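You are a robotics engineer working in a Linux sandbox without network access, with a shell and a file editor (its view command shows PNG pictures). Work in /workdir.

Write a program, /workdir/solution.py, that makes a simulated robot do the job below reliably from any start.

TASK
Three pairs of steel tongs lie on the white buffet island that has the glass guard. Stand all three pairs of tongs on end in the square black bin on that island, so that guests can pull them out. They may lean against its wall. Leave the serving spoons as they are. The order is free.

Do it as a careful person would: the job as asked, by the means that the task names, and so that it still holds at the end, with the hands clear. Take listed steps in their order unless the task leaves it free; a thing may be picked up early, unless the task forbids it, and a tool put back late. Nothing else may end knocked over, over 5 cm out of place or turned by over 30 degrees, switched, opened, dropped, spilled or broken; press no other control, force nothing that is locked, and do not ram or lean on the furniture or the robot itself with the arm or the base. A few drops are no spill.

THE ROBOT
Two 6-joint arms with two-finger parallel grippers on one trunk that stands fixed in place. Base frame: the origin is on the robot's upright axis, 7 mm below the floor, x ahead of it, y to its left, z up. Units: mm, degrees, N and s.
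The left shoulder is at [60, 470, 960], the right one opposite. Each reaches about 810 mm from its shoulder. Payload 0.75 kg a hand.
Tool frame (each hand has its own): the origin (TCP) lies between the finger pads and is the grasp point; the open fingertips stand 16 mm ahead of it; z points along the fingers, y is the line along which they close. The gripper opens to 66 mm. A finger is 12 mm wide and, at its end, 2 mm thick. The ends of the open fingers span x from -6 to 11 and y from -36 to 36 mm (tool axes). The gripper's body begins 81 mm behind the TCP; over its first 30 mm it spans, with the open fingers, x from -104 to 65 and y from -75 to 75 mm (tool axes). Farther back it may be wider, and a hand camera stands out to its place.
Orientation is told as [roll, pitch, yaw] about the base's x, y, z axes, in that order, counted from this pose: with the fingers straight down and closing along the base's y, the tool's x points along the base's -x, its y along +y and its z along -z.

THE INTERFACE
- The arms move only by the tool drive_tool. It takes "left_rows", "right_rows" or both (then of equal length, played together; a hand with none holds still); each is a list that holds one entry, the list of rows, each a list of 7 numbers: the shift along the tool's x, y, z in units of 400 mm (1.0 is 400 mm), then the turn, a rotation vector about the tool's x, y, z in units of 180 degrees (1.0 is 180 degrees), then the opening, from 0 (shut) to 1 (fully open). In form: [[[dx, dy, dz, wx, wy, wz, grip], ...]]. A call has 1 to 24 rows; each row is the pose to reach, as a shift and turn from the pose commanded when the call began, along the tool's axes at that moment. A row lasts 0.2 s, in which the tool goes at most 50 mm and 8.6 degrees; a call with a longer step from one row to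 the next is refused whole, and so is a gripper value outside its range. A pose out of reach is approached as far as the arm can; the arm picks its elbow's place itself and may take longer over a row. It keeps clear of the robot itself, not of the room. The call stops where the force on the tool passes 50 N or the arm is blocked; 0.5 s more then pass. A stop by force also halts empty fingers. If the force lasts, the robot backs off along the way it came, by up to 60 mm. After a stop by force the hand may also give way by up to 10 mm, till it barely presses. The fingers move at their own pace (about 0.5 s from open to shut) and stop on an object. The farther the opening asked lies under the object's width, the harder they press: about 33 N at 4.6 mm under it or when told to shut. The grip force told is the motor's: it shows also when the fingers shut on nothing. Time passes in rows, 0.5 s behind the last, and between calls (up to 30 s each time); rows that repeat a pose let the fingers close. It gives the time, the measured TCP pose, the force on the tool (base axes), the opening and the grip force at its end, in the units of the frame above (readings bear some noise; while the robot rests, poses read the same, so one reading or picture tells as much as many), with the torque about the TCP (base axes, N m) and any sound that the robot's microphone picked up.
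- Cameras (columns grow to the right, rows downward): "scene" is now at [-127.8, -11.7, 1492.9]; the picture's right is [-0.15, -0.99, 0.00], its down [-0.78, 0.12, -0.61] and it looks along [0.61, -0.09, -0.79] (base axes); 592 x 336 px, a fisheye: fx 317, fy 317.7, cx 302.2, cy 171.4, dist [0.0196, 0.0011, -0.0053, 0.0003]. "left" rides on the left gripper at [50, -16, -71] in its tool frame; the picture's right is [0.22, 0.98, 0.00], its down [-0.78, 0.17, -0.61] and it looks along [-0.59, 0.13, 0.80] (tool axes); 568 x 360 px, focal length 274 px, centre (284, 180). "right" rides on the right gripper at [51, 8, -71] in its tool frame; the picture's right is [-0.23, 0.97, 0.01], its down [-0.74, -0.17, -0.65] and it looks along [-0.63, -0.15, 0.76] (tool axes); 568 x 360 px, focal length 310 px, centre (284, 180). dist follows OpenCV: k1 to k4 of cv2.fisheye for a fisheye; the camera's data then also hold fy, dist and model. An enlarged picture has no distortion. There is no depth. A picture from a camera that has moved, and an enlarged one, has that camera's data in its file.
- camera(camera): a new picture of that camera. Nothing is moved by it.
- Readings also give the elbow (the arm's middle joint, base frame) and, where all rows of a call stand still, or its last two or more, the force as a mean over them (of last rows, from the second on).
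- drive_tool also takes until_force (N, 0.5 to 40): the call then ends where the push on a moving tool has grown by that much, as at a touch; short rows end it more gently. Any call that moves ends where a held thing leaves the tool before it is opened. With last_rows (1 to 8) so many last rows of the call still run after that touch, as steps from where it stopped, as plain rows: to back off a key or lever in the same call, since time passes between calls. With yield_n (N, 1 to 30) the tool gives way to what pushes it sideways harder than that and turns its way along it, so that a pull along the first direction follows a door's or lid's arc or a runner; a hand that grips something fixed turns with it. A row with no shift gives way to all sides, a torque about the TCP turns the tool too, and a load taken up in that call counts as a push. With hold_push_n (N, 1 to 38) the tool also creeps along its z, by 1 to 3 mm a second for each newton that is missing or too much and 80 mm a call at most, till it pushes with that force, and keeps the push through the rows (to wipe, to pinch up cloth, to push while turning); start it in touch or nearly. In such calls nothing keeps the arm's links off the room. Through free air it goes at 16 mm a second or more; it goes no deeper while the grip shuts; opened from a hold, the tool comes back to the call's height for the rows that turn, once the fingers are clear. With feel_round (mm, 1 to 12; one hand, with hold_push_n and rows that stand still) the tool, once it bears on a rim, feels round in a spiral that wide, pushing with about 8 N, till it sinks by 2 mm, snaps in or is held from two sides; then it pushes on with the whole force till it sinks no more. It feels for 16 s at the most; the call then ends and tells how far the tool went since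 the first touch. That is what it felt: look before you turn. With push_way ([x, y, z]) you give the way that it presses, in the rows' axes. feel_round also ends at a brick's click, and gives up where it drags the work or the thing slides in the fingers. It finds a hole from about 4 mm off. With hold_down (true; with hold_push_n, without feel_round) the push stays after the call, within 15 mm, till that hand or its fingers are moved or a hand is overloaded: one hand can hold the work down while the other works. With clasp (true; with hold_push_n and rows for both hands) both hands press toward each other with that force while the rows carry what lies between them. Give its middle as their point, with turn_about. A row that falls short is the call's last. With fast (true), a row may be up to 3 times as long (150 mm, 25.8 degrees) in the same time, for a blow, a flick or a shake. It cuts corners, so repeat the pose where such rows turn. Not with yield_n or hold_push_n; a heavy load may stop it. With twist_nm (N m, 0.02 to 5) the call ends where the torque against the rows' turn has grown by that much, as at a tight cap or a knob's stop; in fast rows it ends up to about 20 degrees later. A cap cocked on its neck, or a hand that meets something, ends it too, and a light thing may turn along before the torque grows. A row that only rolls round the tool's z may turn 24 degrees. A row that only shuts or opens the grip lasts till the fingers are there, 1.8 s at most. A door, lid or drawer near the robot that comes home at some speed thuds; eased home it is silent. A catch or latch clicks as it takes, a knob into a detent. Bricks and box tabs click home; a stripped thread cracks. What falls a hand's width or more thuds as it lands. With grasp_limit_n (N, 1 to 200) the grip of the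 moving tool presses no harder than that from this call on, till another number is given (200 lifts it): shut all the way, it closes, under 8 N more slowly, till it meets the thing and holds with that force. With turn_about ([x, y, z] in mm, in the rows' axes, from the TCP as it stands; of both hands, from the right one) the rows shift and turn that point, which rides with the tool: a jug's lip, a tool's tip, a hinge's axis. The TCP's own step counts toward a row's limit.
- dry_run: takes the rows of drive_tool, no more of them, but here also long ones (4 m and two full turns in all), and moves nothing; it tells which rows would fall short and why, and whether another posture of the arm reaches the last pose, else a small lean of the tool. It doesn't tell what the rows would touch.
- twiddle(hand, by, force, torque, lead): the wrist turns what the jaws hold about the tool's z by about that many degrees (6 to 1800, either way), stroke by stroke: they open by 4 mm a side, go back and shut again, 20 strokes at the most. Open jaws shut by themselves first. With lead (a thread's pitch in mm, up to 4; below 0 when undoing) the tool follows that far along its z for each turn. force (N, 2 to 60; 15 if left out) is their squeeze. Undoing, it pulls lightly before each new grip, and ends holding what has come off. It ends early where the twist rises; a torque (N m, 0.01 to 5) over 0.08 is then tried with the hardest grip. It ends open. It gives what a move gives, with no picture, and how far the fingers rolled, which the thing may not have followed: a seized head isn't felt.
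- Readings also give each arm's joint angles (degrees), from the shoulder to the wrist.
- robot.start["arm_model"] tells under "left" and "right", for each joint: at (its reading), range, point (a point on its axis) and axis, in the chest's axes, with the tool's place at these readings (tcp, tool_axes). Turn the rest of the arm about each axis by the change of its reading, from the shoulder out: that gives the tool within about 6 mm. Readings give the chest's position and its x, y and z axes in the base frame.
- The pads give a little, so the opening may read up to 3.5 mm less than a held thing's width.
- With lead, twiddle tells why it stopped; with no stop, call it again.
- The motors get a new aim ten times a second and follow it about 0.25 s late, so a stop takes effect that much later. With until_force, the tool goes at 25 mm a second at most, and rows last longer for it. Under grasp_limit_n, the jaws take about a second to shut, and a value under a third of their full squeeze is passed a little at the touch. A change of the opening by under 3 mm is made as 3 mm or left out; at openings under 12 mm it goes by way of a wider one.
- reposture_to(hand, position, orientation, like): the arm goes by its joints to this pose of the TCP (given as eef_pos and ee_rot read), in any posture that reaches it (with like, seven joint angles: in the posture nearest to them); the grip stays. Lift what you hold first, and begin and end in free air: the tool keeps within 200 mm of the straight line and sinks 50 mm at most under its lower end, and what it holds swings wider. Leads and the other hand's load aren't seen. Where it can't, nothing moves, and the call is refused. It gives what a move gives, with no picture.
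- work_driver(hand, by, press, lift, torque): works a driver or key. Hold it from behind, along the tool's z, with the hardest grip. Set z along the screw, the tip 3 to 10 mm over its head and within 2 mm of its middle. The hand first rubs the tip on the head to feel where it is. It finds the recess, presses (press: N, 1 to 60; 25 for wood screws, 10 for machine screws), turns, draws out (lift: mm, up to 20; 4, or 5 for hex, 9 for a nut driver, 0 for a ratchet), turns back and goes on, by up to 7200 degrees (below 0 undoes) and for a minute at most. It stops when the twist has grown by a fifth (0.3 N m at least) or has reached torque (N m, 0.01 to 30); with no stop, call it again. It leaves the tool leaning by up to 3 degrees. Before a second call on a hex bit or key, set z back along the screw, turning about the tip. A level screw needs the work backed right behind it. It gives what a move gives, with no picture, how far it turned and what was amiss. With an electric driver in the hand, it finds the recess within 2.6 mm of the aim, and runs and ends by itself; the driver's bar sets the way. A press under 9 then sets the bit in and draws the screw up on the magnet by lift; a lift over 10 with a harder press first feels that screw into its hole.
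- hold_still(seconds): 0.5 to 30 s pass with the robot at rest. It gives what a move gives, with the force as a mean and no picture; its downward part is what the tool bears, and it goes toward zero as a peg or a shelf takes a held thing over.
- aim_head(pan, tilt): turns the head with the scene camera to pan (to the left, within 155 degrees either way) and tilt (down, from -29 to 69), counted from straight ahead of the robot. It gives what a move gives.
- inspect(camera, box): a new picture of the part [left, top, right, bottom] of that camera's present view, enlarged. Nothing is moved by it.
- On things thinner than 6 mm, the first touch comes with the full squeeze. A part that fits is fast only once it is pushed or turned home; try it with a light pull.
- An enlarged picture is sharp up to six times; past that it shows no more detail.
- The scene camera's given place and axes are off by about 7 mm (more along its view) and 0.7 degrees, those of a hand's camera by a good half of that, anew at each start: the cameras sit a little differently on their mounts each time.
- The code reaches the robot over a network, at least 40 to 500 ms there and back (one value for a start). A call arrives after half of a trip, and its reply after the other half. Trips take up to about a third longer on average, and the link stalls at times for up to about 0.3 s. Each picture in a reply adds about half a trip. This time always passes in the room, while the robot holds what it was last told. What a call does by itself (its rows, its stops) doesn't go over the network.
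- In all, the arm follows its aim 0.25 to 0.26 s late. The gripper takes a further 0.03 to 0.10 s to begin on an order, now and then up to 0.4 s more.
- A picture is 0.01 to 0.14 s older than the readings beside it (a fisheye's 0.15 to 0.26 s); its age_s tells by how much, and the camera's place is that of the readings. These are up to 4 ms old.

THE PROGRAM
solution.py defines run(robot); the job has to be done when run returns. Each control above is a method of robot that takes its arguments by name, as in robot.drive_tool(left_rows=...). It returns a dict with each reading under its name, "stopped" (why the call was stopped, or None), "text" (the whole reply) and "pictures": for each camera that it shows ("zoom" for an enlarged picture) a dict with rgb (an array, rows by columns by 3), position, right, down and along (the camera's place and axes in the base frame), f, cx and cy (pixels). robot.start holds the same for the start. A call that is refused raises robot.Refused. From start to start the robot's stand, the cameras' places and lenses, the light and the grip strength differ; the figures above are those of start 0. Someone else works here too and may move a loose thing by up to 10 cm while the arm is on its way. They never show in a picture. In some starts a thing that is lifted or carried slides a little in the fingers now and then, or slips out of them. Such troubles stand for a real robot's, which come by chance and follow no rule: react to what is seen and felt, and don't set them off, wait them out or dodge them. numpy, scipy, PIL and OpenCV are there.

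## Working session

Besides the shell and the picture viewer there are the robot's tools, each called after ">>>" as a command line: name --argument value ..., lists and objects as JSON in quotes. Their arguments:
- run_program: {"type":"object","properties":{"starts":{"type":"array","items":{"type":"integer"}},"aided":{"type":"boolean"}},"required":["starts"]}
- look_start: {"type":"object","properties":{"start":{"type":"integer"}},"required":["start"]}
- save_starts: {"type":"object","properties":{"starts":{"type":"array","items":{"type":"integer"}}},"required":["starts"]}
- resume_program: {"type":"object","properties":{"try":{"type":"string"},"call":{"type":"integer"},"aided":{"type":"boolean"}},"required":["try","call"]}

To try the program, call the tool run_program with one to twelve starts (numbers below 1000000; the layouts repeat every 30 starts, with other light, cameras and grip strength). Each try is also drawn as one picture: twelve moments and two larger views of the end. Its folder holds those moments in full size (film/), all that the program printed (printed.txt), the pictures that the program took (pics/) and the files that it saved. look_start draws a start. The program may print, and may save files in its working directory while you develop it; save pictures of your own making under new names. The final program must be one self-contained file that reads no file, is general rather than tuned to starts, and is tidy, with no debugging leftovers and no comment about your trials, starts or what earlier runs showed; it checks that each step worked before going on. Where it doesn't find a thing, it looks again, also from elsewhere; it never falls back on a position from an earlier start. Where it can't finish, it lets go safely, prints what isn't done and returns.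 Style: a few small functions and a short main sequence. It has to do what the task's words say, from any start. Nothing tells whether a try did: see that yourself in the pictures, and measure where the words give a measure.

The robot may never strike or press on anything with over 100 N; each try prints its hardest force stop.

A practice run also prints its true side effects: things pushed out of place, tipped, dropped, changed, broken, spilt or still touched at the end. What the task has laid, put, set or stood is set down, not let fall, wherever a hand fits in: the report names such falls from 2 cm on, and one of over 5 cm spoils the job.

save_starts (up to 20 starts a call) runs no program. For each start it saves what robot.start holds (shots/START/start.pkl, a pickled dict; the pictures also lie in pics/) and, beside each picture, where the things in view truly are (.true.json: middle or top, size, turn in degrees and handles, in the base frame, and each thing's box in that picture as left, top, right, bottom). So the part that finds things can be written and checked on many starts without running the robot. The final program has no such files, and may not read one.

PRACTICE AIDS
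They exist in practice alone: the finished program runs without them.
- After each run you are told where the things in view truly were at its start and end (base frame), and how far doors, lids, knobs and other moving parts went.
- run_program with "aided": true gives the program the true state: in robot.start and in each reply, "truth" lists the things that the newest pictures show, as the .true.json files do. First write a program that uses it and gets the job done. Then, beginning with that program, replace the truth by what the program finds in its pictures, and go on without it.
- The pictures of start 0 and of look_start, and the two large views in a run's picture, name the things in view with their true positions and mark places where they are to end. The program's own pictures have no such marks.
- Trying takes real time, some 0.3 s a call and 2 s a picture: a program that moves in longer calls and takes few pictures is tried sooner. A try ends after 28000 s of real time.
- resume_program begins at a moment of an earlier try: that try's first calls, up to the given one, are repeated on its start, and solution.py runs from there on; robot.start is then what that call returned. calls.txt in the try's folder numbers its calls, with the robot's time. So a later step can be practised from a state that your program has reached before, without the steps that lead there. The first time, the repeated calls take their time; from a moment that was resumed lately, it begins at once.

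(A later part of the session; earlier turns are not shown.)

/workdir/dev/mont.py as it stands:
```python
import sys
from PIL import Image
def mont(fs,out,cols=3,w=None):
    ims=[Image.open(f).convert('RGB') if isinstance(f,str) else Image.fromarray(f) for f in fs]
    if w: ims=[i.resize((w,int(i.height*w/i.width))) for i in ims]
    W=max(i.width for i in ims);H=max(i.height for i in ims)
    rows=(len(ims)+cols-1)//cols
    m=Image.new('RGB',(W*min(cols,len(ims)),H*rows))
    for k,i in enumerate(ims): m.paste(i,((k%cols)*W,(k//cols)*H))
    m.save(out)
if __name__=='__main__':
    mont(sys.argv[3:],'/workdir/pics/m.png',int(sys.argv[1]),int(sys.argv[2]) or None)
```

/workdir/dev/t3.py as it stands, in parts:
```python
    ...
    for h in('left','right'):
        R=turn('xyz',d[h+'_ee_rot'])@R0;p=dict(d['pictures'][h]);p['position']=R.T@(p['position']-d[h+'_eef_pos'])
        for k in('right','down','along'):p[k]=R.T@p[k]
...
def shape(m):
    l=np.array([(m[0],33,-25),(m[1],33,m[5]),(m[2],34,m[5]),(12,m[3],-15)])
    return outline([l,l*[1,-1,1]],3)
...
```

View /workdir/pics/m.png

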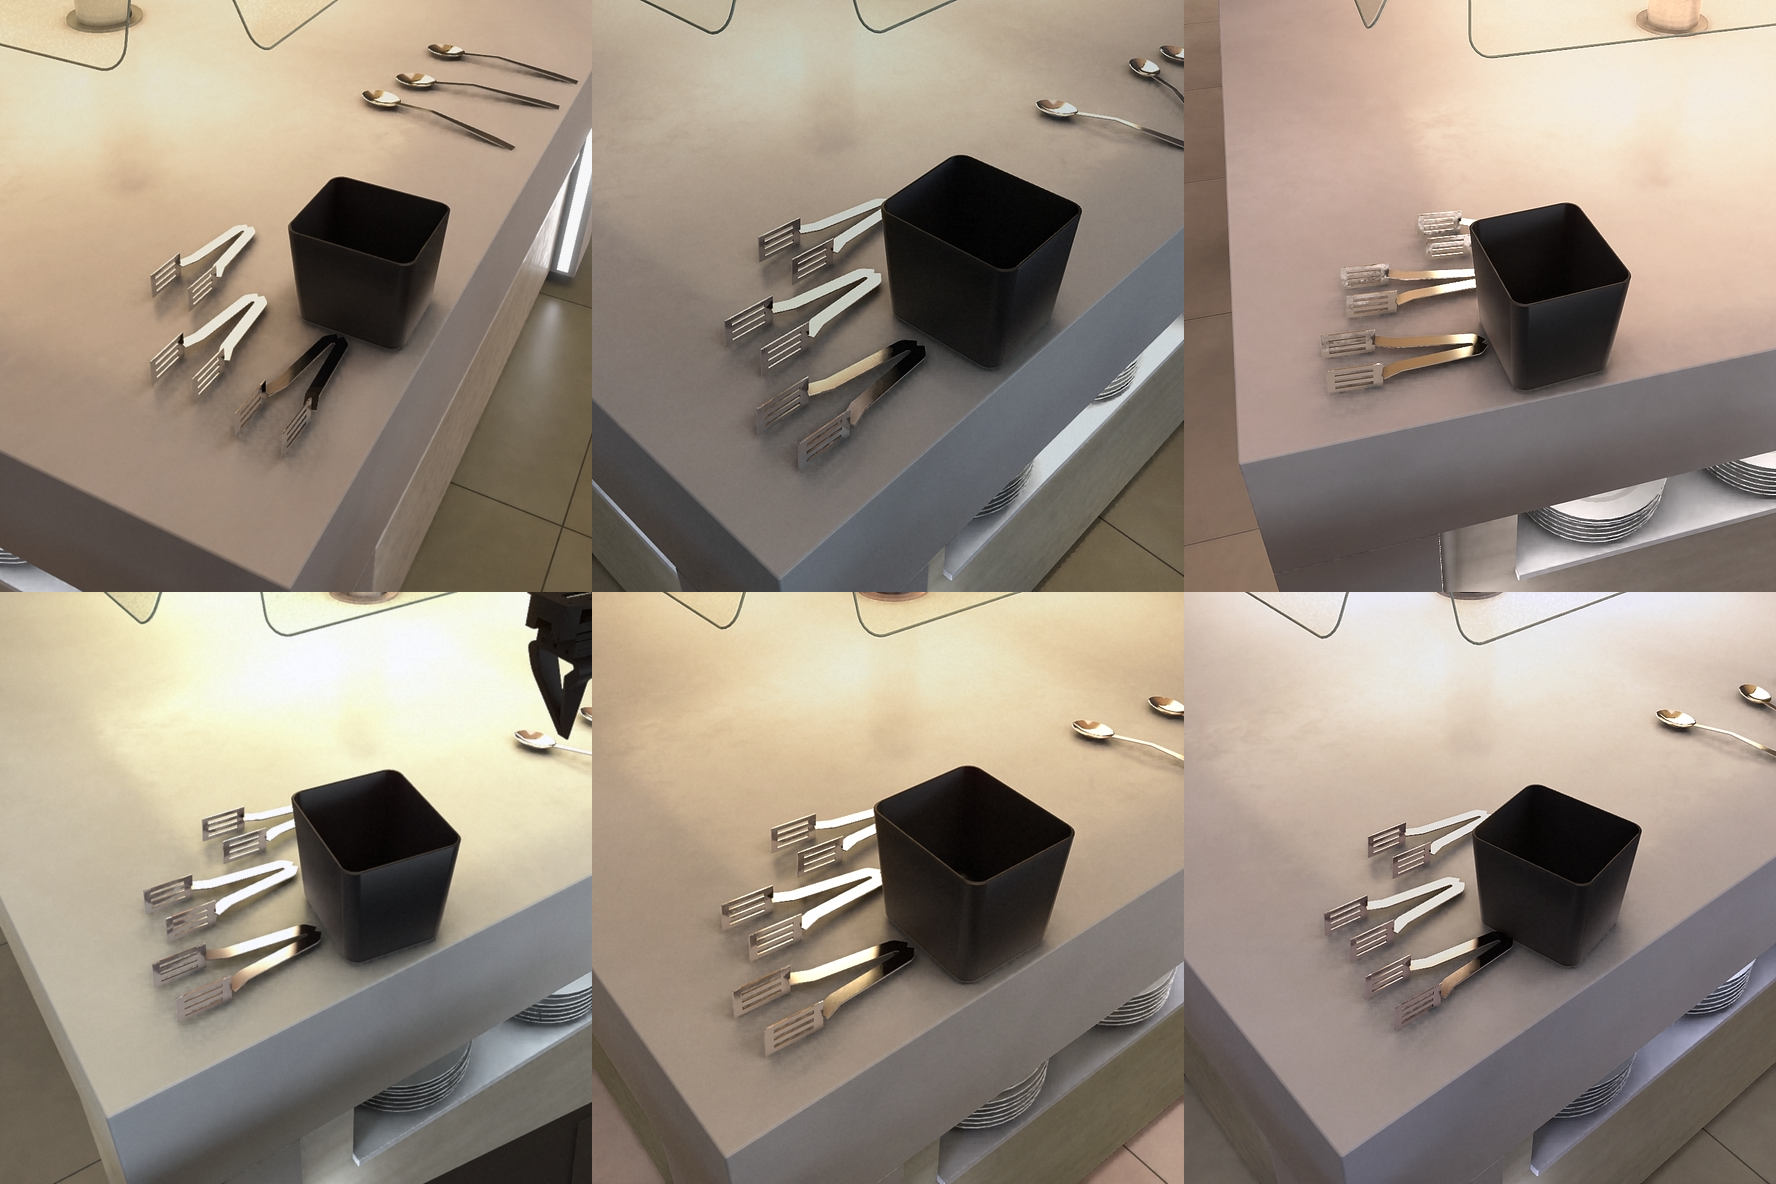

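```bash
mkdir -p /workdir/src && cd /workdir/src && cat > a_geo.py <<'E'
"""Stand three pairs of tongs, handles up, in the black bin on the buffet island.

A pair is gripped by its hinge end, turned upright and lowered to the bin's floor. A pair whose
hinge can't be reached is first taken by one paddle and laid down where it can.
Poses are 4 x 4 matrices, or stacks of them; a thing's pose also carries its size. Units: mm, degrees.
"""
import cv2
import numpy as np
from numpy.linalg import inv, norm
from scipy.spatial.transform import Rotation
from scipy.special import logsumexp

RANDOM = np.random.default_rng(0)


class Setback(Exception):
    """A step didn't work out."""


# ---------------------------------------------------------------- geometry

def frame(x=0, y=0, z=0, roll=0, pitch=0, yaw=0, size=1):
    """The pose, or the stack of poses, with this place, turn and size."""
    (a, b), (c, d), (e, f) = ((np.cos(np.radians(t)), np.sin(np.radians(t))) for t in (roll, pitch, yaw))
    cells = [size * c * e, size * (b * d * e - a * f), size * (a * d * e + b * f), x,
             size * c * f, size * (b * d * f + a * e), size * (a * d * f - b * e), y,
             size * -d, size * b * c, size * a * c, z, 0, 0, 0, 1]
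    cells = np.stack(np.broadcast_arrays(*cells), -1)
    return cells.reshape(cells.shape[:-1] + (4, 4))


def place(pose):
    return pose[..., :3, 3]


def rigid(pose):
    """The pose without its size."""
    return pose @ frame(size=1 / norm(pose[..., :3, 0], axis=-1))


def apply(pose, points):
    return np.asarray(points) @ pose[..., :3, :3].swapaxes(-1, -2) + place(pose)[..., None, :]


def steps(start, poses):
    """Shifts and rotation vectors that lead from start to the poses, in the axes of start."""
    change = inv(start) @ poses
    return place(change), Rotation.from_matrix(change[..., :3, :3]).as_rotvec(degrees=True)


def evolve(worth, low, high, tries, crowd=60, rounds=60):
    """The worthiest numbers between low and high, by differential evolution."""
    genes = RANDOM.uniform(low, high, (tries, len(low)))
    worths = np.concatenate([worth(*part.T) for part in np.array_split(genes, tries // 500 + 1)])
    keep = np.argsort(-worths)[:crowd]
    genes, worths = genes[keep], worths[keep]
    for _ in range(rounds):
        leaders = genes[RANDOM.choice(np.argsort(-worths)[:crowd // 5], crowd)]
        jumps = leaders - genes + RANDOM.permutation(genes) - RANDOM.permutation(genes)
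        young = np.clip(genes + RANDOM.uniform(0.3, 1, (crowd, 1)) * jumps, low, high)
        young_worths = worth(*young.T)
        better = young_worths > worths
        genes[better], worths[better] = young[better], young_worths[better]
    return genes[worths.argmax()]


# ---------------------------------------------------------------- shapes

def outline(lines, step):
    """Points along the lines, and the lines' directions there."""
    marks = []
    for line in lines:
        for a, b in zip(np.array(line), np.array(line)[1:]):
            count = max(1, round(norm(b - a) / step))
            marks += [(a + (b - a) * (i + 0.5) / count, (b - a) / norm(b - a)) for i in range(count)]
    return np.array(marks, np.float32)


def mirrored(lines, signs=(1, -1, 1)):
    return [np.array(line) * flip for line in lines for flip in (1, signs)]


def tongs_outline(pose, squeeze=0):
    """Tongs with their hinge at the pose's origin and their paddles along its x."""
    handle = [(-4, 0, 0), (-9, 5, 0), (2, 16.2, 0), (96.4, 26.8, 0), (117, 35, 0)]
    inside = [(8, 2.1, 0), (101, 12.1, 0), (121, 22, 0)]
    paddle = [(x, 27.8, z) for x, z in ((117, -17), (117, 17), (178, 17), (178, -17), (117, -17))]
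    slots = [[(127, 27.8, z), (169, 27.8, z)] for z in (-10, 0, 10)]
    half = [apply(frame(yaw=-squeeze / 2), line) for line in [handle, inside, paddle] + slots]
    return outline([apply(pose, line) for line in mirrored(half)], 6)


def bin_outline():
    quarter = [[(67, 0, 139), (67, 65, 139)], [(0, 77.5, 139), (55, 77.5, 139)], [(58, 0, 1), (58, 56, 1)],
               [(0, 68.5, 1), (46, 68.5, 1)], [(53.8, 64.3, 1), (62.8, 73.3, 139)]]
    return outline(mirrored(mirrored(quarter), (-1, 1, 1)), 8)


LYING = frame(-90, 0, 7.5, pitch=-4.6)      # the hinge, from the spot under the middle of lying tongs
STANDING = frame(z=178, pitch=90)           # the hinge, from the feet of standing tongs
LYING_EDGES = tongs_outline(LYING)
BIN_EDGES = bin_outline()
ISLAND_EDGES = outline([[(700, 0, 0), (0, 0, 0), (0, 500, 0)], [(0, 0, 0), (0, 0, -120)],
                        [(700, 172, 308), (290, 172, 308)], [(275, 185, 320), (275, 270, 400)],
                        [(192, 600, 308), (192, 270, 308)], [(205, 255, 320), (280, 255, 400)]], 15)


# ---------------------------------------------------------------- seeing

class View:
    """A picture without distortion, as a field of edges that outlines are fitted to."""

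    def __init__(self, picture, offset=(0, 0, 0), blurs=(1, 3)):
        self.rgb = picture["rgb"]
        self.eye = np.add(picture["position"], offset)
        lens = [[picture["f"], 0, picture["cx"]], [0, picture["f"], picture["cy"]], [0, 0, 1]]
        self.lens = np.array(lens) @ [picture["right"], picture["down"], picture["along"]]
        smooth = cv2.GaussianBlur(self.rgb.astype(np.float32), (0, 0), 1)
        doubled = -((cv2.Sobel(smooth, -1, 1, 0) + 1j * cv2.Sobel(smooth, -1, 0, 1)) ** 2).sum(2)
        strength = np.abs(doubled) + 6 * max(np.median(np.abs(doubled)), 15)
        doubled /= np.sqrt(strength * cv2.dilate(strength, np.ones((5, 5))))
        field = np.dstack([doubled.real, doubled.imag])
        self.field = sum(cv2.GaussianBlur(field, (0, 0), blur) for blur in blurs)
        self.field[[0, -1]] = self.field[:, [0, -1]] = 0

    def pixels(self, points):
        rays = (points - self.eye) @ self.lens.T
        return rays[..., :2] / np.maximum(rays[..., 2:], 1)

    def blank(self, points):
        """Disregard the part of the picture that a body with these corners covers."""
        hull = cv2.convexHull(self.pixels(points).astype(np.int32))
        cv2.fillConvexPoly(self.field, hull, (0, 0))
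        cv2.polylines(self.field, [hull], True, (0, 0), 7)

    def match(self, edges, poses):
        """How well the picture shows these edges at each of the poses: about 0 to 1."""
        lens = (self.lens @ (frame(*-self.eye) @ poses)[:, :3]).astype(np.float32).swapaxes(0, 1)
        x, y, z = lens[..., :3] @ edges[:, 0].T + lens[..., 3:]
        dx, dy, dz = lens[..., :3] @ edges[:, 1].T
        x, y = x / np.maximum(z, 1), y / np.maximum(z, 1)
        dx, dy = dx - x * dz, dy - y * dz
        rows, columns = self.field.shape[:2]
        cells = y.clip(0, rows - 1).astype(np.int32) * columns + x.clip(0, columns - 1).astype(np.int32)
        seen = self.field.reshape(-1, 2).take(cells, axis=0)
        along = seen[..., 0] * (dx * dx - dy * dy) + seen[..., 1] * 2 * dx * dy
        return (along / (dx * dx + dy * dy + 1e-6)).mean(1)

    def fit(self, edges, guess, spread, tries=6000, pull=0.01):
        """The best pose within spread (the arguments of frame) of the guess, and its match."""
        def poses(*shares):
            return guess @ frame(*(share * limit for share, limit in zip(shares, spread)))

        def worth(*shares):
            return self.match(edges, poses(*shares)) - pull * np.square(shares).sum(0)

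        free = np.sign(spread)
        pose = poses(*evolve(worth, -free, free, tries, crowd=100, rounds=70))
        return pose, self.match(edges, pose[None])[0]
E
cat > /workdir/dev/dbg.py <<'E'
import sys;sys.path.insert(0,'/workdir/src');sys.path.insert(0,'/workdir/dev')
import numpy as np,cv2,pickle,glob,time,json
from mont import mont
from scipy.spatial.transform import Rotation
np.set_printoptions(precision=1,suppress=True,linewidth=200)
def draw(im,view,edges,pose,col=(0,255,0)):
    for u,v in view.pixels(edges[:,0]@pose[:3,:3].T+pose[:3,3]):
        if abs(u)<5000 and abs(v)<5000:cv2.circle(im,(int(u),int(v)),1,col,-1)
def nums(p):
    k=np.linalg.norm(p[:3,0]);return np.r_[p[:3,3],Rotation.from_matrix(p[:3,:3]/k).as_euler('xyz',degrees=True),k*100]
E
cd /workdir/dev && cat > t4.py <<'E'
from dbg import *
from a_geo import *
def find_bin(view):
    grey=np.log(view.rgb.mean(2)+20).astype(np.float32)
    dark=cv2.blur(grey,(150,150))-cv2.blur(grey,(60,60))
    out=[]
    for _ in range(4):
        spot=cv2.minMaxLoc(dark)[3];cv2.circle(dark,spot,60,0,-1)
        ray=inv(view.lens)@[*spot,1];x,y,_=view.eye+ray*(970-view.eye[2])/ray[2]
        out+=[view.fit(BIN_EDGES,frame(x,y,900,yaw=yaw,size=.95),(45,45,0,0,0,50,.17),tries=15000) for yaw in(0,90)]
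    print([round(float(s),2) for p,s in out])
    return max(out,key=lambda f:f[1])
ims=[]
for f in sorted(glob.glob('/workdir/runs/006*/log.pkl')):
    log=pickle.load(open(f,'rb'))
    z=[r for n,k,r in log if n=='inspect'][1]
    v=View(z['pictures']['zoom']);im=v.rgb.copy();t0=time.time()
    b,s=find_bin(v);draw(im,v,BIN_EDGES,b)
    B=[t for t in z['truth'] if 'bin' in t['name']][0]
    print(nums(b),B['centre'],B['yaw'],B['size'][2]/1.39,round(time.time()-t0,1));t0=time.time()
    v.blank(apply(b,BIN_EDGES[:,0]))
    poses=lambda u,w,yaw:frame(*place(b),yaw=yaw)@frame(-u,-w)
    g=evolve(lambda *a:v.match(ISLAND_EDGES,poses(*a)),(50,50,-120),(700,500,30),100000,crowd=200)
    I=poses(*g);print('  island',g,v.match(ISLAND_EDGES,I[None]).round(2).tolist(),round(time.time()-t0,1));draw(im,v,ISLAND_EDGES,I,(255,0,0))
    ims.append(im)
mont(ims,'/workdir/pics/m.png',3)
E
python3 t4.py
```

```text
[0.53, 0.56, 0.02, 0.02, 0.46, 0.45, 0.41, 0.4]
[ 512.9 -329.   900.     0.     0.    56.7    1.6] [541.0, -285.0, 969.0] -44.0 89.20863309352518 0.4
  island [356.7  87.3 -44.3] [0.6100000143051147] 0.2
[0.3, 0.38, 0.29, 0.36, 0.09, 0.09, 0.28, 0.28]
[ 562.3 -135.4  900.     0.     0.    75.7    0.1] [556.0, -88.0, 964.0] -41.0 100.0 0.4
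  island [377.6  67.5 -44.2] [0.7300000190734863] 0.2
[0.49, 0.58, 0.46, 0.46, 0.1, 0.12, 0.36, 0.36]Traceback (most recent call last):
  File "/workdir/dev/t4.py", line 20, in <module>
    print(nums(b),B['centre'],B['yaw'],B['size'][2]/1.39,round(time.time()-t0,1));t0=time.time()
          ~~~~^^^
  File "/workdir/dev/dbg.py", line 10, in nums
    k=np.linalg.norm(p[:3,0]);return np.r_[p[:3,3],Rotation.from_matrix(p[:3,:3]/k).as_euler('xyz',degrees=True),k*100]
                                                   ~~~~~~~~~~~~~~~~~~~~^^^^^^^^^^^^
  File "scipy/spatial/transform/_rotation.pyx", line 1143, in scipy.spatial.transform._rotation.Rotation.from_matrix
ValueError: Non-positive determinant (left-handed or null coordinate frame) in rotation matrix 0: [[-0.2  1.   0. ]
 [-1.  -0.2  0. ]
 [ 0.   0.  -1. ]].
```

View /workdir/pics/m.png

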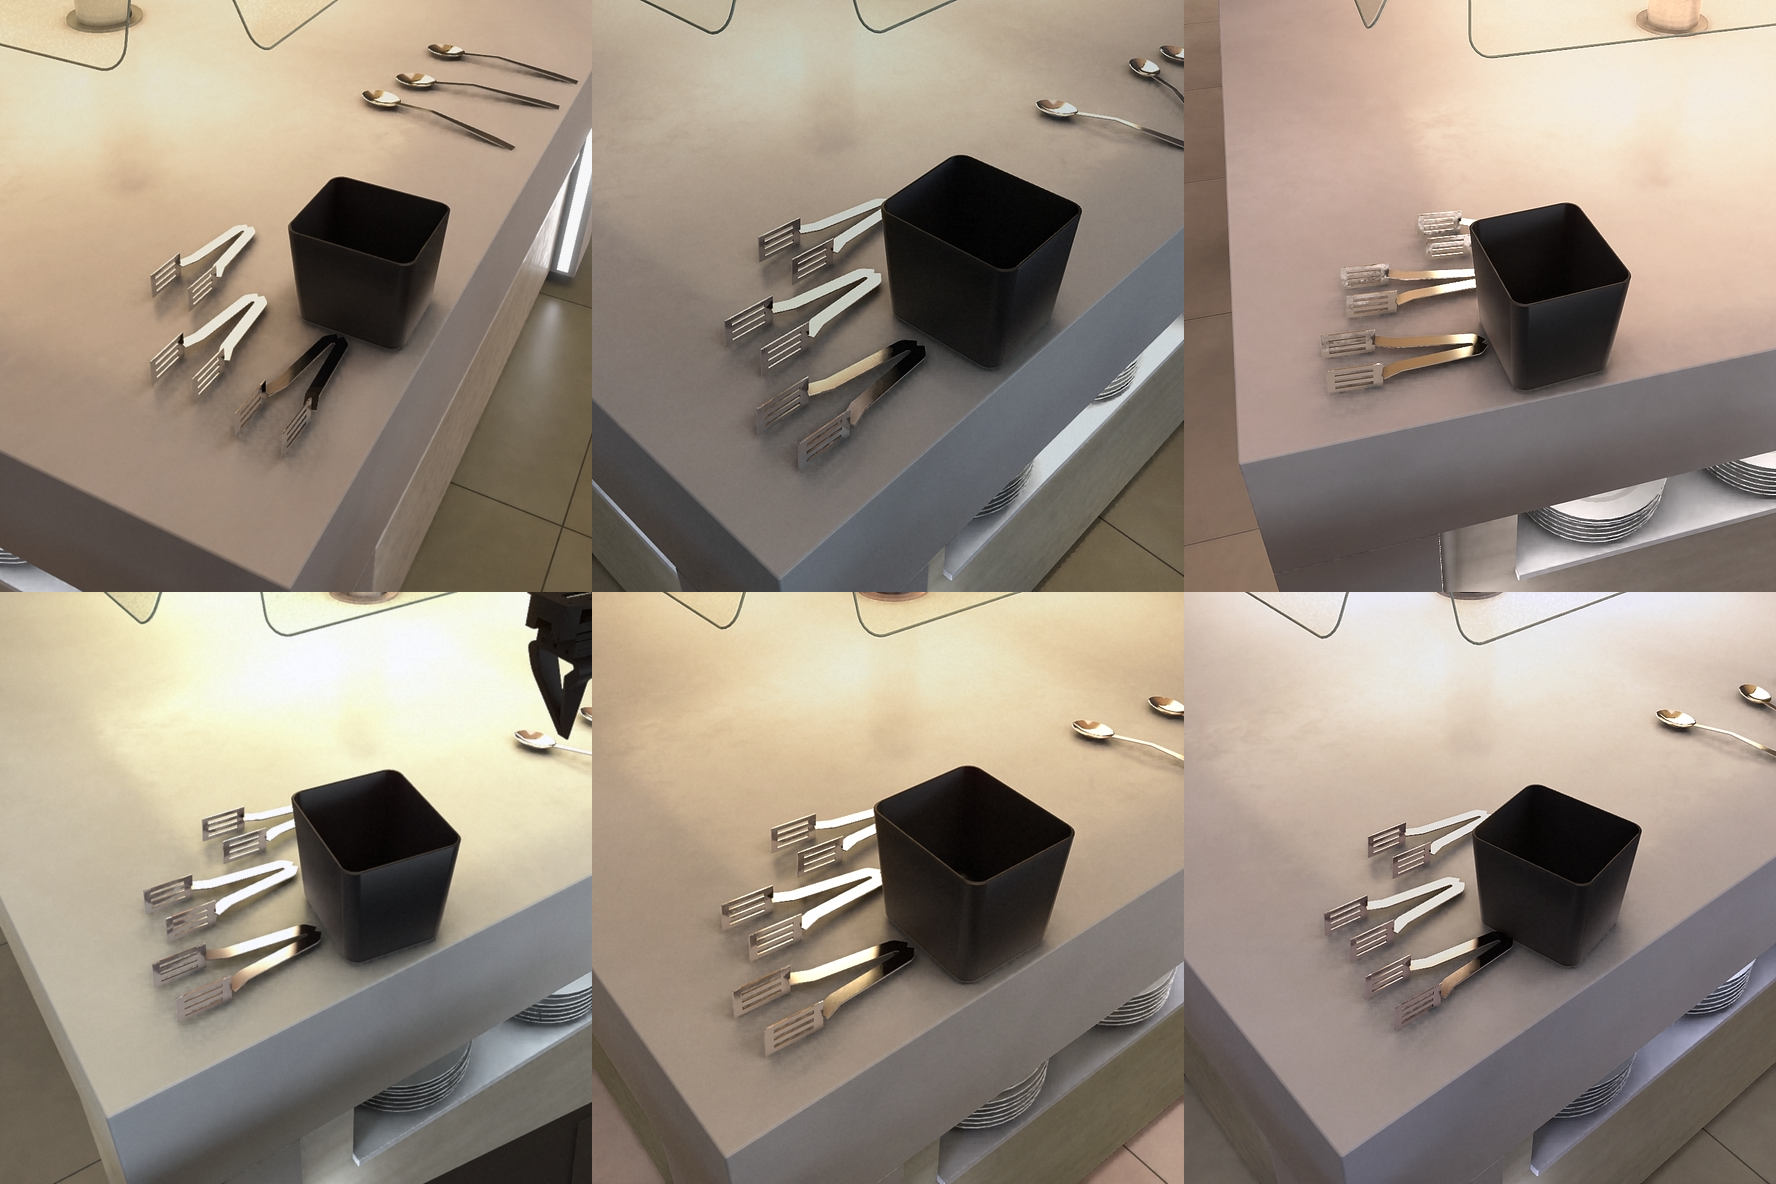

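```bash
cd /workdir/dev && python3 - <<'E'
p='/workdir/src/a_geo.py';s=open(p).read()
s=s.replace("""            return guess @ frame(*(share * limit for share, limit in zip(shares, spread)))
""","""            *move, growth = (share * limit for share, limit in zip(shares, spread))
            return guess @ frame(*move, size=1 + growth)
""")
open(p,'w').write(s)
E
python3 t4.py
```

```text
[0.64, 0.64, 0.25, 0.19, 0.2, 0.2, 0.33, 0.33]
[ 534.8 -282.9  900.     0.     0.   138.4   89. ] [541.0, -285.0, 969.0] -44.0 89.20863309352518 0.3
  island [340.2  87.8 -44.3] [0.9100000262260437] 0.2
[0.46, 0.46, 0.33, 0.35, 0.27, 0.27, 0.17, 0.16]
[ 561.9 -107.7  900.     0.     0.   -40.5   90.6] [556.0, -88.0, 964.0] -41.0 100.0 0.3
  island [358.   87.1 -44.2] [0.7300000190734863] 0.2
[0.65, 0.67, 0.24, 0.19, 0.14, 0.15, 0.57, 0.56]
[ 497.6 -195.4  900.     0.     0.    95.2   90.7] [506.0, -200.0, 958.0] -81.0 94.96402877697842 0.3
  island [330.3  81.6 -85.4] [0.7699999809265137] 0.2
[0.6, 0.64, 0.23, 0.19, 0.12, 0.08, 0.29, 0.29]
[ 451.6 -359.4  900.     0.     0.    89.8   94.9] [445.0, -355.0, 968.0] -92.0 96.40287769784173 0.3
  island [341.8  90.9 -82.3] [0.8700000047683716] 0.2
[0.36, 0.36, 0.11, 0.11, 0.13, 0.13, 0.15, 0.18]
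[548.8 -48.8 900.    0.    0.  -49.1  88.4] [544.0, -32.0, 969.0] -49.0 100.71942446043167 0.3
  island [357.7  91.6 -48.1] [0.7200000286102295] 0.2
[0.62, 0.49, 0.16, 0.16, 0.11, 0.1, 0.17, 0.13]
[528.5 -14.5 900.    0.    0.  -29.   85.6] [549.0, -13.0, 956.0] -31.0 89.20863309352518 0.3
  island [321.9  91.6 -44.8] [0.6600000262260437] 0.2
```

View /workdir/pics/m.png

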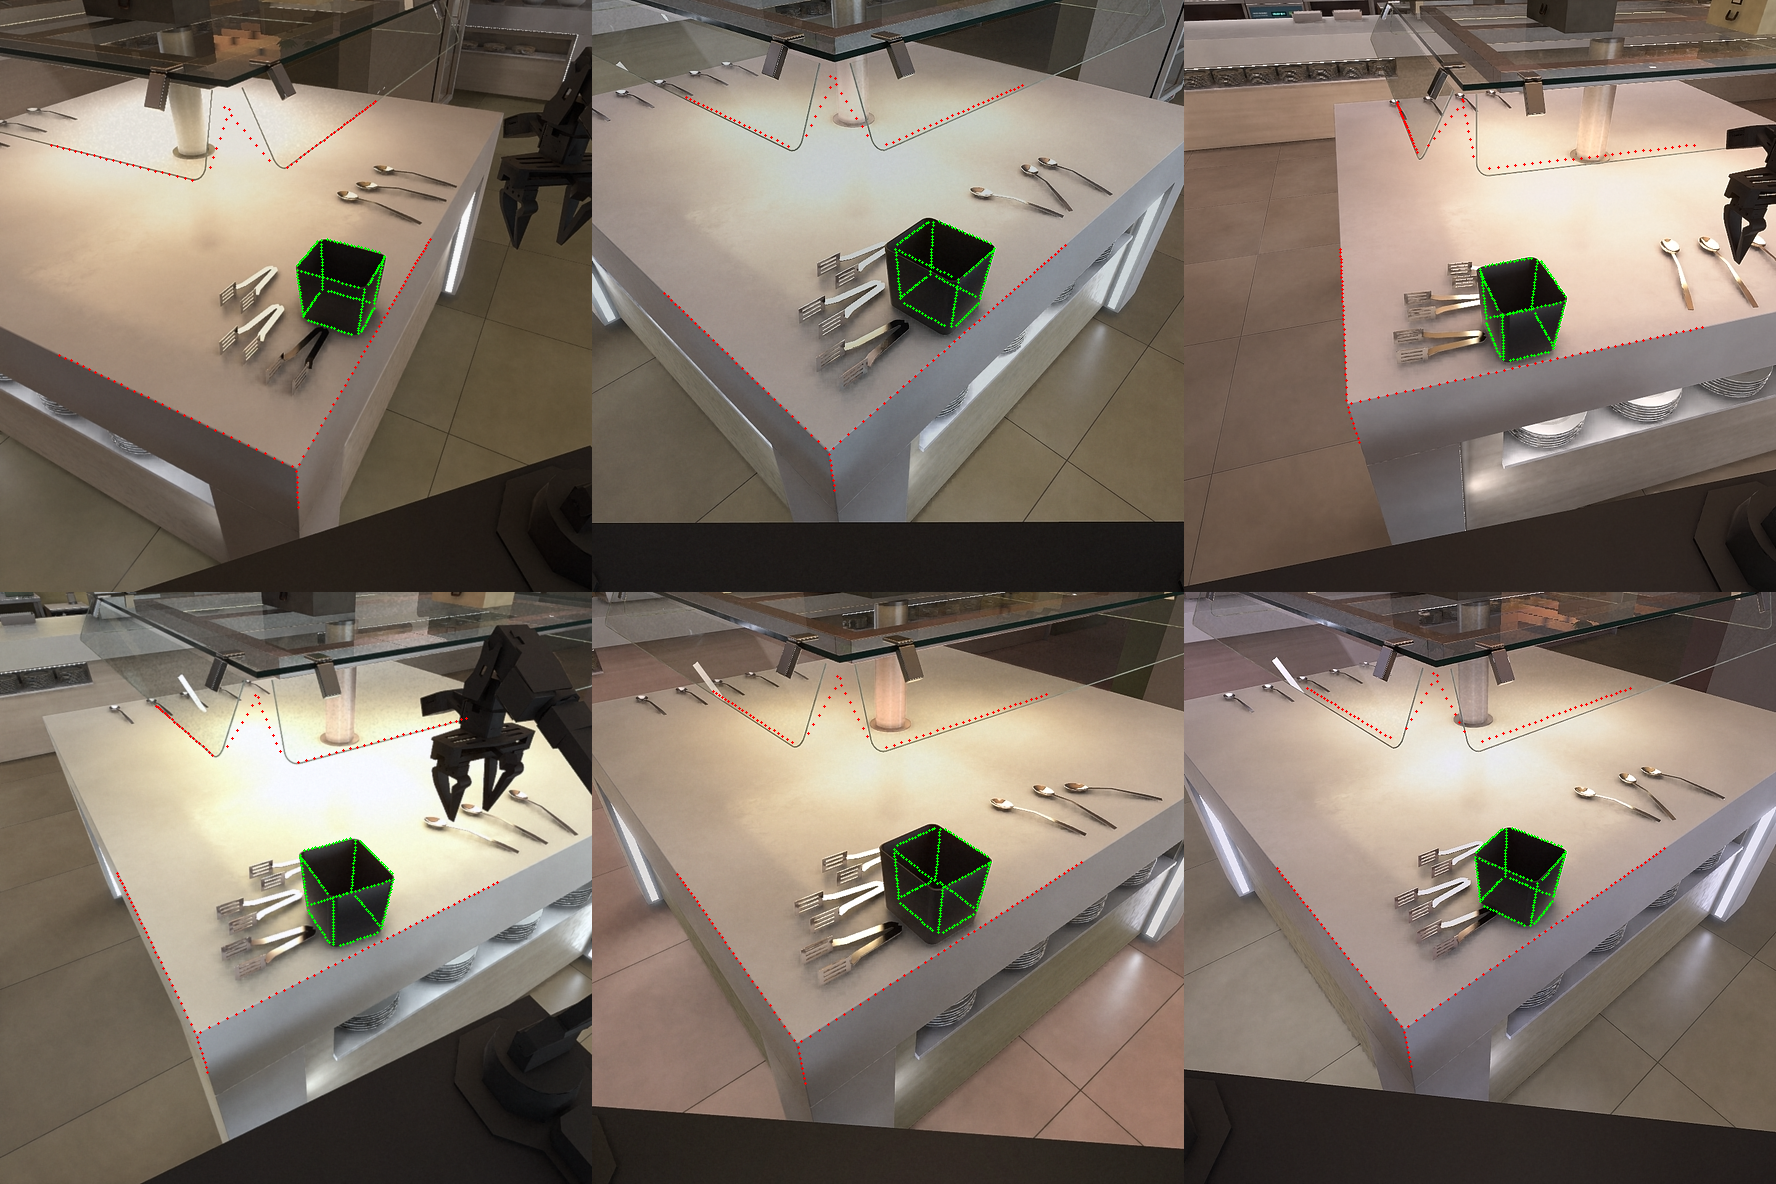

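```bash
cd /workdir/dev && cat > t5.py <<'E'
from dbg import *
from a_geo import *
D=[]
for f,g in zip(sorted(glob.glob('/workdir/runs/006*/log.pkl')),[-44,-44,-85,-82,-48,-45]):
    log=pickle.load(open(f,'rb'))
    z=[r for n,k,r in log if n=='inspect'][1];z0=[r for n,k,r in log if n=='inspect'][0]
    v=View(z['pictures']['zoom']);v0=View(z0['pictures']['zoom'])
    B=[t for t in z['truth'] if 'bin' in t['name']][0];zt=B['foot_top_z'][0]
    b0=frame(*B['centre'][:2],zt,yaw=B['yaw'],size=B['size'][2]/139)
    for vv in(v,v0):
        r=[vv.fit(BIN_EDGES,b0@frame(yaw=y),(20,20,0,0,0,8,.05)) for y in(0,90)]
        print(nums(r[0][0])-nums(b0),round(float(r[0][1]),2),round(float(r[1][1]),2),end=' | ')
    print()
    I,s=v.fit(ISLAND_EDGES[:88],frame(*B['centre'][:2],zt,yaw=g)@frame(-335,-90),(40,40,0,0,0,5,0))
    D.append([v,I,zt])
def shape(m):
    a,h,u0,u1,v1,h1,b,v0,v2,u2,cu,cv,ch=m
    return outline([[(700,0,0),(0,0,0),(0,500,0)],[(0,0,0),(0,0,-120)],[(700,a,h),(u0,a,h),(u1,v1,h1)],[(b,600,h),(b,v0,h),(u2,v2,h1)],[(650,cv,ch),(cu,cv,ch),(cu,550,ch)]],15)
m=np.array([172,305,275,275,270,400,192,255,255,280,300,290,425.])
def sc(m):
    sh=shape(m);return np.mean([v.match(sh,I[None])[0] for v,I,_ in D])
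for it in range(4):
    b=sc(m)
    for k in range(900):
        t=m+RANDOM.normal(size=13)*RANDOM.choice([1,3,10,25])*(RANDOM.random(13)<.25);t[5]=400;s=sc(t)
        if s>b:b,m=s,t
    for d in D:
        v,I,zt=d
        f=lambda dz,x,y,p,yaw:frame(*v.eye)@frame(pitch=p)@frame(*-v.eye)@frame(*(np.multiply.outer((place(I)-v.eye)/(I[2,3]-v.eye[2]),dz)))@I@frame(x,y,yaw=yaw);sh=shape(m)
        g=evolve(lambda *a:v.match(sh,f(*a))-.0002*(f(*a)[:,2,3]-zt)**2,(-20,-8,-8,0,-1),(20,8,8,0,1),3000);d[1]=f(*g)
    print(m,b,[round(float(d[1][2,3]-d[2])) for d in D],[d[2] for d in D])
ims=[]
for v,I,_ in D:
    im=v.rgb.copy();draw(im,v,shape(m),I,(255,0,0));ims.append(im[:260])
mont(ims,'/workdir/pics/m.png',3)
E
python3 t5.py
```

```text
[-14.1   4.1   0.    0.    0.    2.1  -1. ] 0.64 0.38 | [-19.1   5.4   0.    0.    0.    1.8   0.4] 0.69 0.44 | 
[-2.8 -9.4  0.   0.   0.   2.5 -0.6] 0.65 0.49 | [-5.8 -9.6  0.   0.   0.   1.7  0.1] 0.63 0.47 | 
[-0.9  2.3  0.   0.   0.  -3.3 -2.9] 0.67 0.56 | [-1.3  4.3  0.   0.   0.  -2.4 -2. ] 0.73 0.5 | 
[ 5.7 -3.7  0.   0.   0.   1.6 -1.8] 0.64 0.54 | [ 5.5 -3.   0.   0.   0.   2.  -1.4] 0.66 0.49 | 
[-12.7  -3.    0.    0.    0.   -0.1  -1.8] 0.61 0.46 | [-13.9  -2.7   0.    0.    0.   -0.2  -1.6] 0.6 0.42 | 
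[-14.1  -1.8   0.    0.    0.    2.   -2.8] 0.62 0.47 | [-15.1  -2.    0.    0.    0.    0.7  -2.3] 0.61 0.43 | 
[169.3 302.7 275.8 282.9 222.2 400.  192.4 261.5 266.1 253.9 394.  288.  415.2] 0.87910706 [0, 3, 2, 0, -1, -9] [907.0, 895.0, 892.0, 901.0, 899.0, 894.0]
[169.3 302.7 275.8 285.1 222.9 400.  191.9 259.8 268.  254.5 378.1 289.2 415.1] 0.9285016 [0, 4, 2, 2, -2, -9] [907.0, 895.0, 892.0, 901.0, 899.0, 894.0]
[169.3 302.7 275.8 285.1 223.7 400.  191.9 259.8 268.  255.1 378.1 289.2 415.1] 0.9331046 [0, 4, 2, 2, -2, -9] [907.0, 895.0, 892.0, 901.0, 899.0, 894.0]
[169.3 302.7 275.8 284.6 224.2 400.  191.7 259.8 269.4 255.1 378.  289.2 415.1] 0.93357086 [0, 4, 2, 2, -2, -9] [907.0, 895.0, 892.0, 901.0, 899.0, 894.0]
```

View /workdir/pics/m.png

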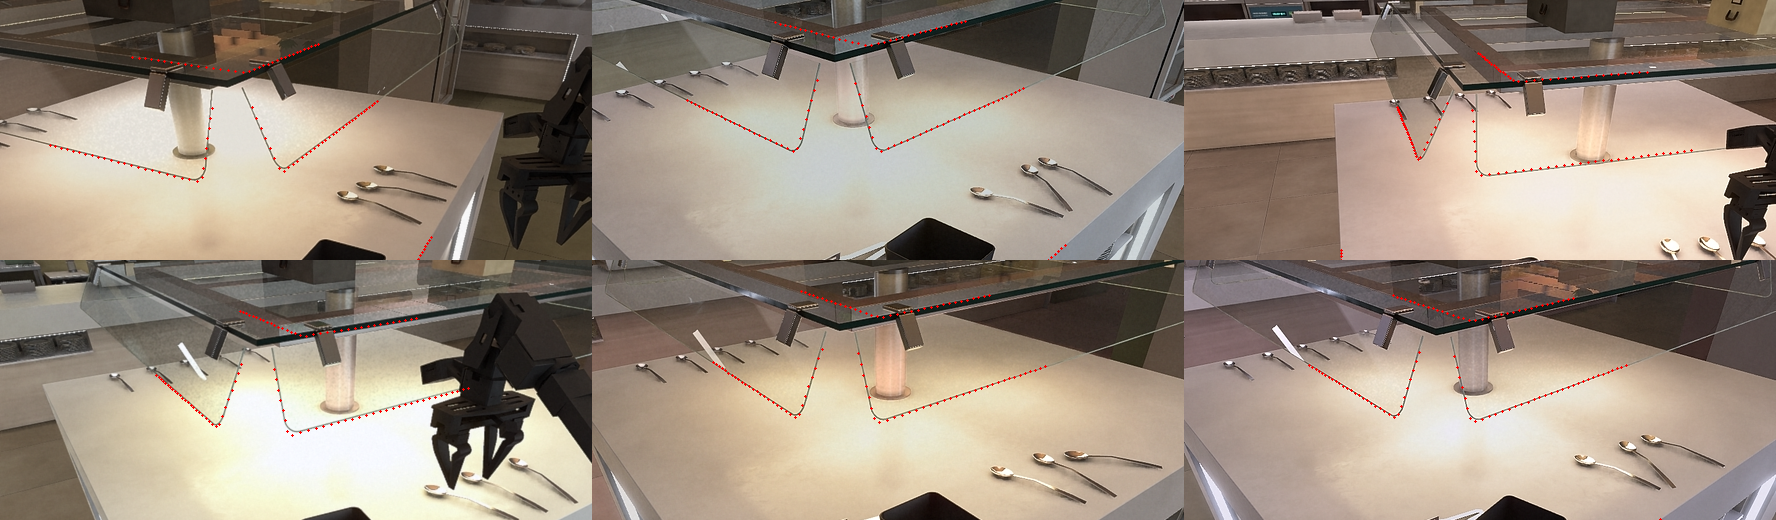

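```bash
cd /workdir/dev && python3 - <<'E'
p='/workdir/src/a_geo.py';s=open(p).read()
i=s.index('ISLAND_EDGES = ');j=s.index('\n\n\n',i)
s=s[:i]+'''ISLAND_EDGES = outline([[(700, 0, 0), (0, 0, 0), (0, 500, 0)], [(0, 0, 0), (0, 0, -120)],
                        [(700, 169, 303), (276, 169, 303), (285, 224, 400)],
                        [(192, 600, 303), (192, 260, 303), (255, 269, 400)]], 15)'''+s[j:]
open(p,'w').write(s)
E
cat > t6.py <<'E'
from dbg import *
from a_geo import *
def find_bin(view,height):
    grey=np.log(view.rgb.mean(2)+20)
    dark=cv2.blur(grey,(150,150))-cv2.blur(grey,(60,60))
    out=[]
    for _ in range(3):
        spot=cv2.minMaxLoc(dark)[3];cv2.circle(dark,spot,60,0,-1)
        ray=inv(view.lens)@[*spot,1];x,y,_=view.eye+ray*(height+70-view.eye[2])/ray[2]
        out+=[view.fit(BIN_EDGES,frame(x,y,height,yaw=yaw,size=size),(50,50,0,0,0,20,.1)) for yaw in range(0,180,30) for size in(.87,1)]
    return max(out,key=lambda f:f[1])
def find_lying(view,island,size):
    grid=np.meshgrid(np.arange(20,620,5),np.arange(20,500,5))
    spots=island@frame(grid[0].ravel(),grid[1].ravel(),size=size)
    turns=frame(yaw=np.arange(0,360,6))
    scores=np.array([view.match(LYING_EDGES[::4],spots@t) for t in turns])
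    best=np.unravel_index(np.argsort(-scores,axis=None)[:8000],scores.shape)
    cand=spots[best[1]]@turns[best[0]]
    out=[]
    for _ in range(5):
        top=np.argsort(-view.match(LYING_EDGES,cand))[:4]
        p,s=max((view.fit(LYING_EDGES,c,(15,8,0,0,0,7,.04),tries=1000) for c in cand[top]),key=lambda f:f[1])
        out.append((p,s));view.blank(apply(p,LYING_EDGES[:,0]))
    return out
ims=[]
for f in sorted(glob.glob('/workdir/runs/006*/log.pkl')):
    log=pickle.load(open(f,'rb'))
    z0,z=[r for n,k,r in log if n=='inspect'][:2]
    v=View(z['pictures']['zoom']);t0=time.time()
    b,s=find_bin(v,900)
    v.blank(apply(b,BIN_EDGES[:,0]))
    poses=lambda u,w,h,yaw:frame(*place(b),yaw=yaw)@frame(-u,-w,h)
    g=evolve(lambda *a:v.match(ISLAND_EDGES,poses(*a))-(a[2]/50)**2,(50,50,-25,-120),(700,500,25,30),100000,crowd=200,rounds=120)
    I=poses(*g);B=[t for t in z['truth'] if 'bin' in t['name']][0]
    print('bin',round(float(s),2),'island',g,v.match(ISLAND_EDGES,I[None]).round(2),B['foot_top_z'][0])
    v=View(z0['pictures']['zoom']);im=v.rgb.copy();b,s=find_bin(v,I[2,3]);draw(im,v,BIN_EDGES,b);print('  ',nums(b),round(B['size'][2]/1.39,1),round(float(s),2))
    v.blank(apply(b,BIN_EDGES[:,0]))
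    for i,(p,s) in enumerate(find_lying(v,I,norm(b[:3,0]))):
        print('    ',nums(inv(I)@p)[[0,1,5,6]],round(float(s),2),end='');draw(im,v,LYING_EDGES,p,(255,0,0) if i<3 else(0,0,255))
    print(round(time.time()-t0,1));ims.append(im)
mont(ims,'/workdir/pics/m.png',3)
E
python3 t6.py
```

```text
bin 0.64 island [340.2  87.2   6.3 -44.3] [1.] 907.0
   [ 426.5 -234.1  906.3    0.     0.    52.2   80.4] 89.2 0.44
     [210.7 201.6 178.6  83.6] 0.81     [317.5 281.6 178.9  83.6] 0.8     [ 382.9  233.2 -148.5   81.3] 0.51     [ 239.1  149.5 -163.5   78.7] 0.48     [444.2  20.2  10.2  80.9] 0.463.1
bin 0.64 island [340.6  84.   -3.7 -44.3] [1.] 895.0
   [592.6 -83.  896.3   0.    0.   49.2  86.2] 100.0 0.38
     [ 324.8  290.3 -179.7   85.1] 0.69     [ 215.2  205.9 -179.3   89.6] 0.66     [154.6  87.9 179.5  82.8] 0.6     [379.7  17.4   4.3  82.7] 0.55     [ 240.4  147.3 -156.8   82.7] 0.463.3
bin 0.67 island [331.   76.4  -6.1 -85.5] [0.9] 892.0
   [ 508.5 -198.7  893.9    0.     0.    94.9   90.6] 95.0 0.61
     [172.7  77.6 179.2  91.3] 0.77     [209.4 201.9 179.5  93.1] 0.79     [189.8 129.3 -13.5  89.3] 0.47     [ 317.3  288.7 -177.3   90.9] 0.38     [256.7  13.5 174.2  89.3] 0.293.0
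bin 0.64 island [341.1  92.4   2.6 -82.3] [1.] 901.0
   [ 460.4 -367.2  902.6    0.     0.     0.6   94.2] 96.4 0.44
     [ 213.3  196.8 -177.8   95.2] 0.85     [ 178.5   89.9 -178.5   96. ] 0.82     [ 321.9  280.4 -177.6   93.7] 0.67     [276.3  14.8 174.8  91. ] 0.49     [ 22.2 192.6 -87.8  94.3] 0.373.0
bin 0.56 island [335.4  87.1  -3.  -48.2] [0.9] 899.0
   [556.  -85.1 897.    0.    0.   74.5  78.4] 100.7 0.3
     [156.6  88.1 179.5  78.4] 0.72     [ 223.9  172.1 -168.4   78.4] 0.67     [ 313.9  290.6 -177.8   77.6] 0.65     [207.1 229.8 176.5  76.1] 0.48     [ 454.4  283.8 -168.    76.9] 0.433.0
bin 0.62 island [319.4  86.  -10.2 -44.7] [0.9] 894.0
   [547.7 -15.1 889.8   0.    0.   62.4  91.5] 89.2 0.43
     [204.6 200.8 179.3  87.9] 0.87     [312.9 278.7 179.4  88.2] 0.81     [187.5 101.3 179.5  88.1] 0.7     [247.5  18.1 174.   93.8] 0.42     [404.2  32.   29.7  89.2] 0.413.1
```

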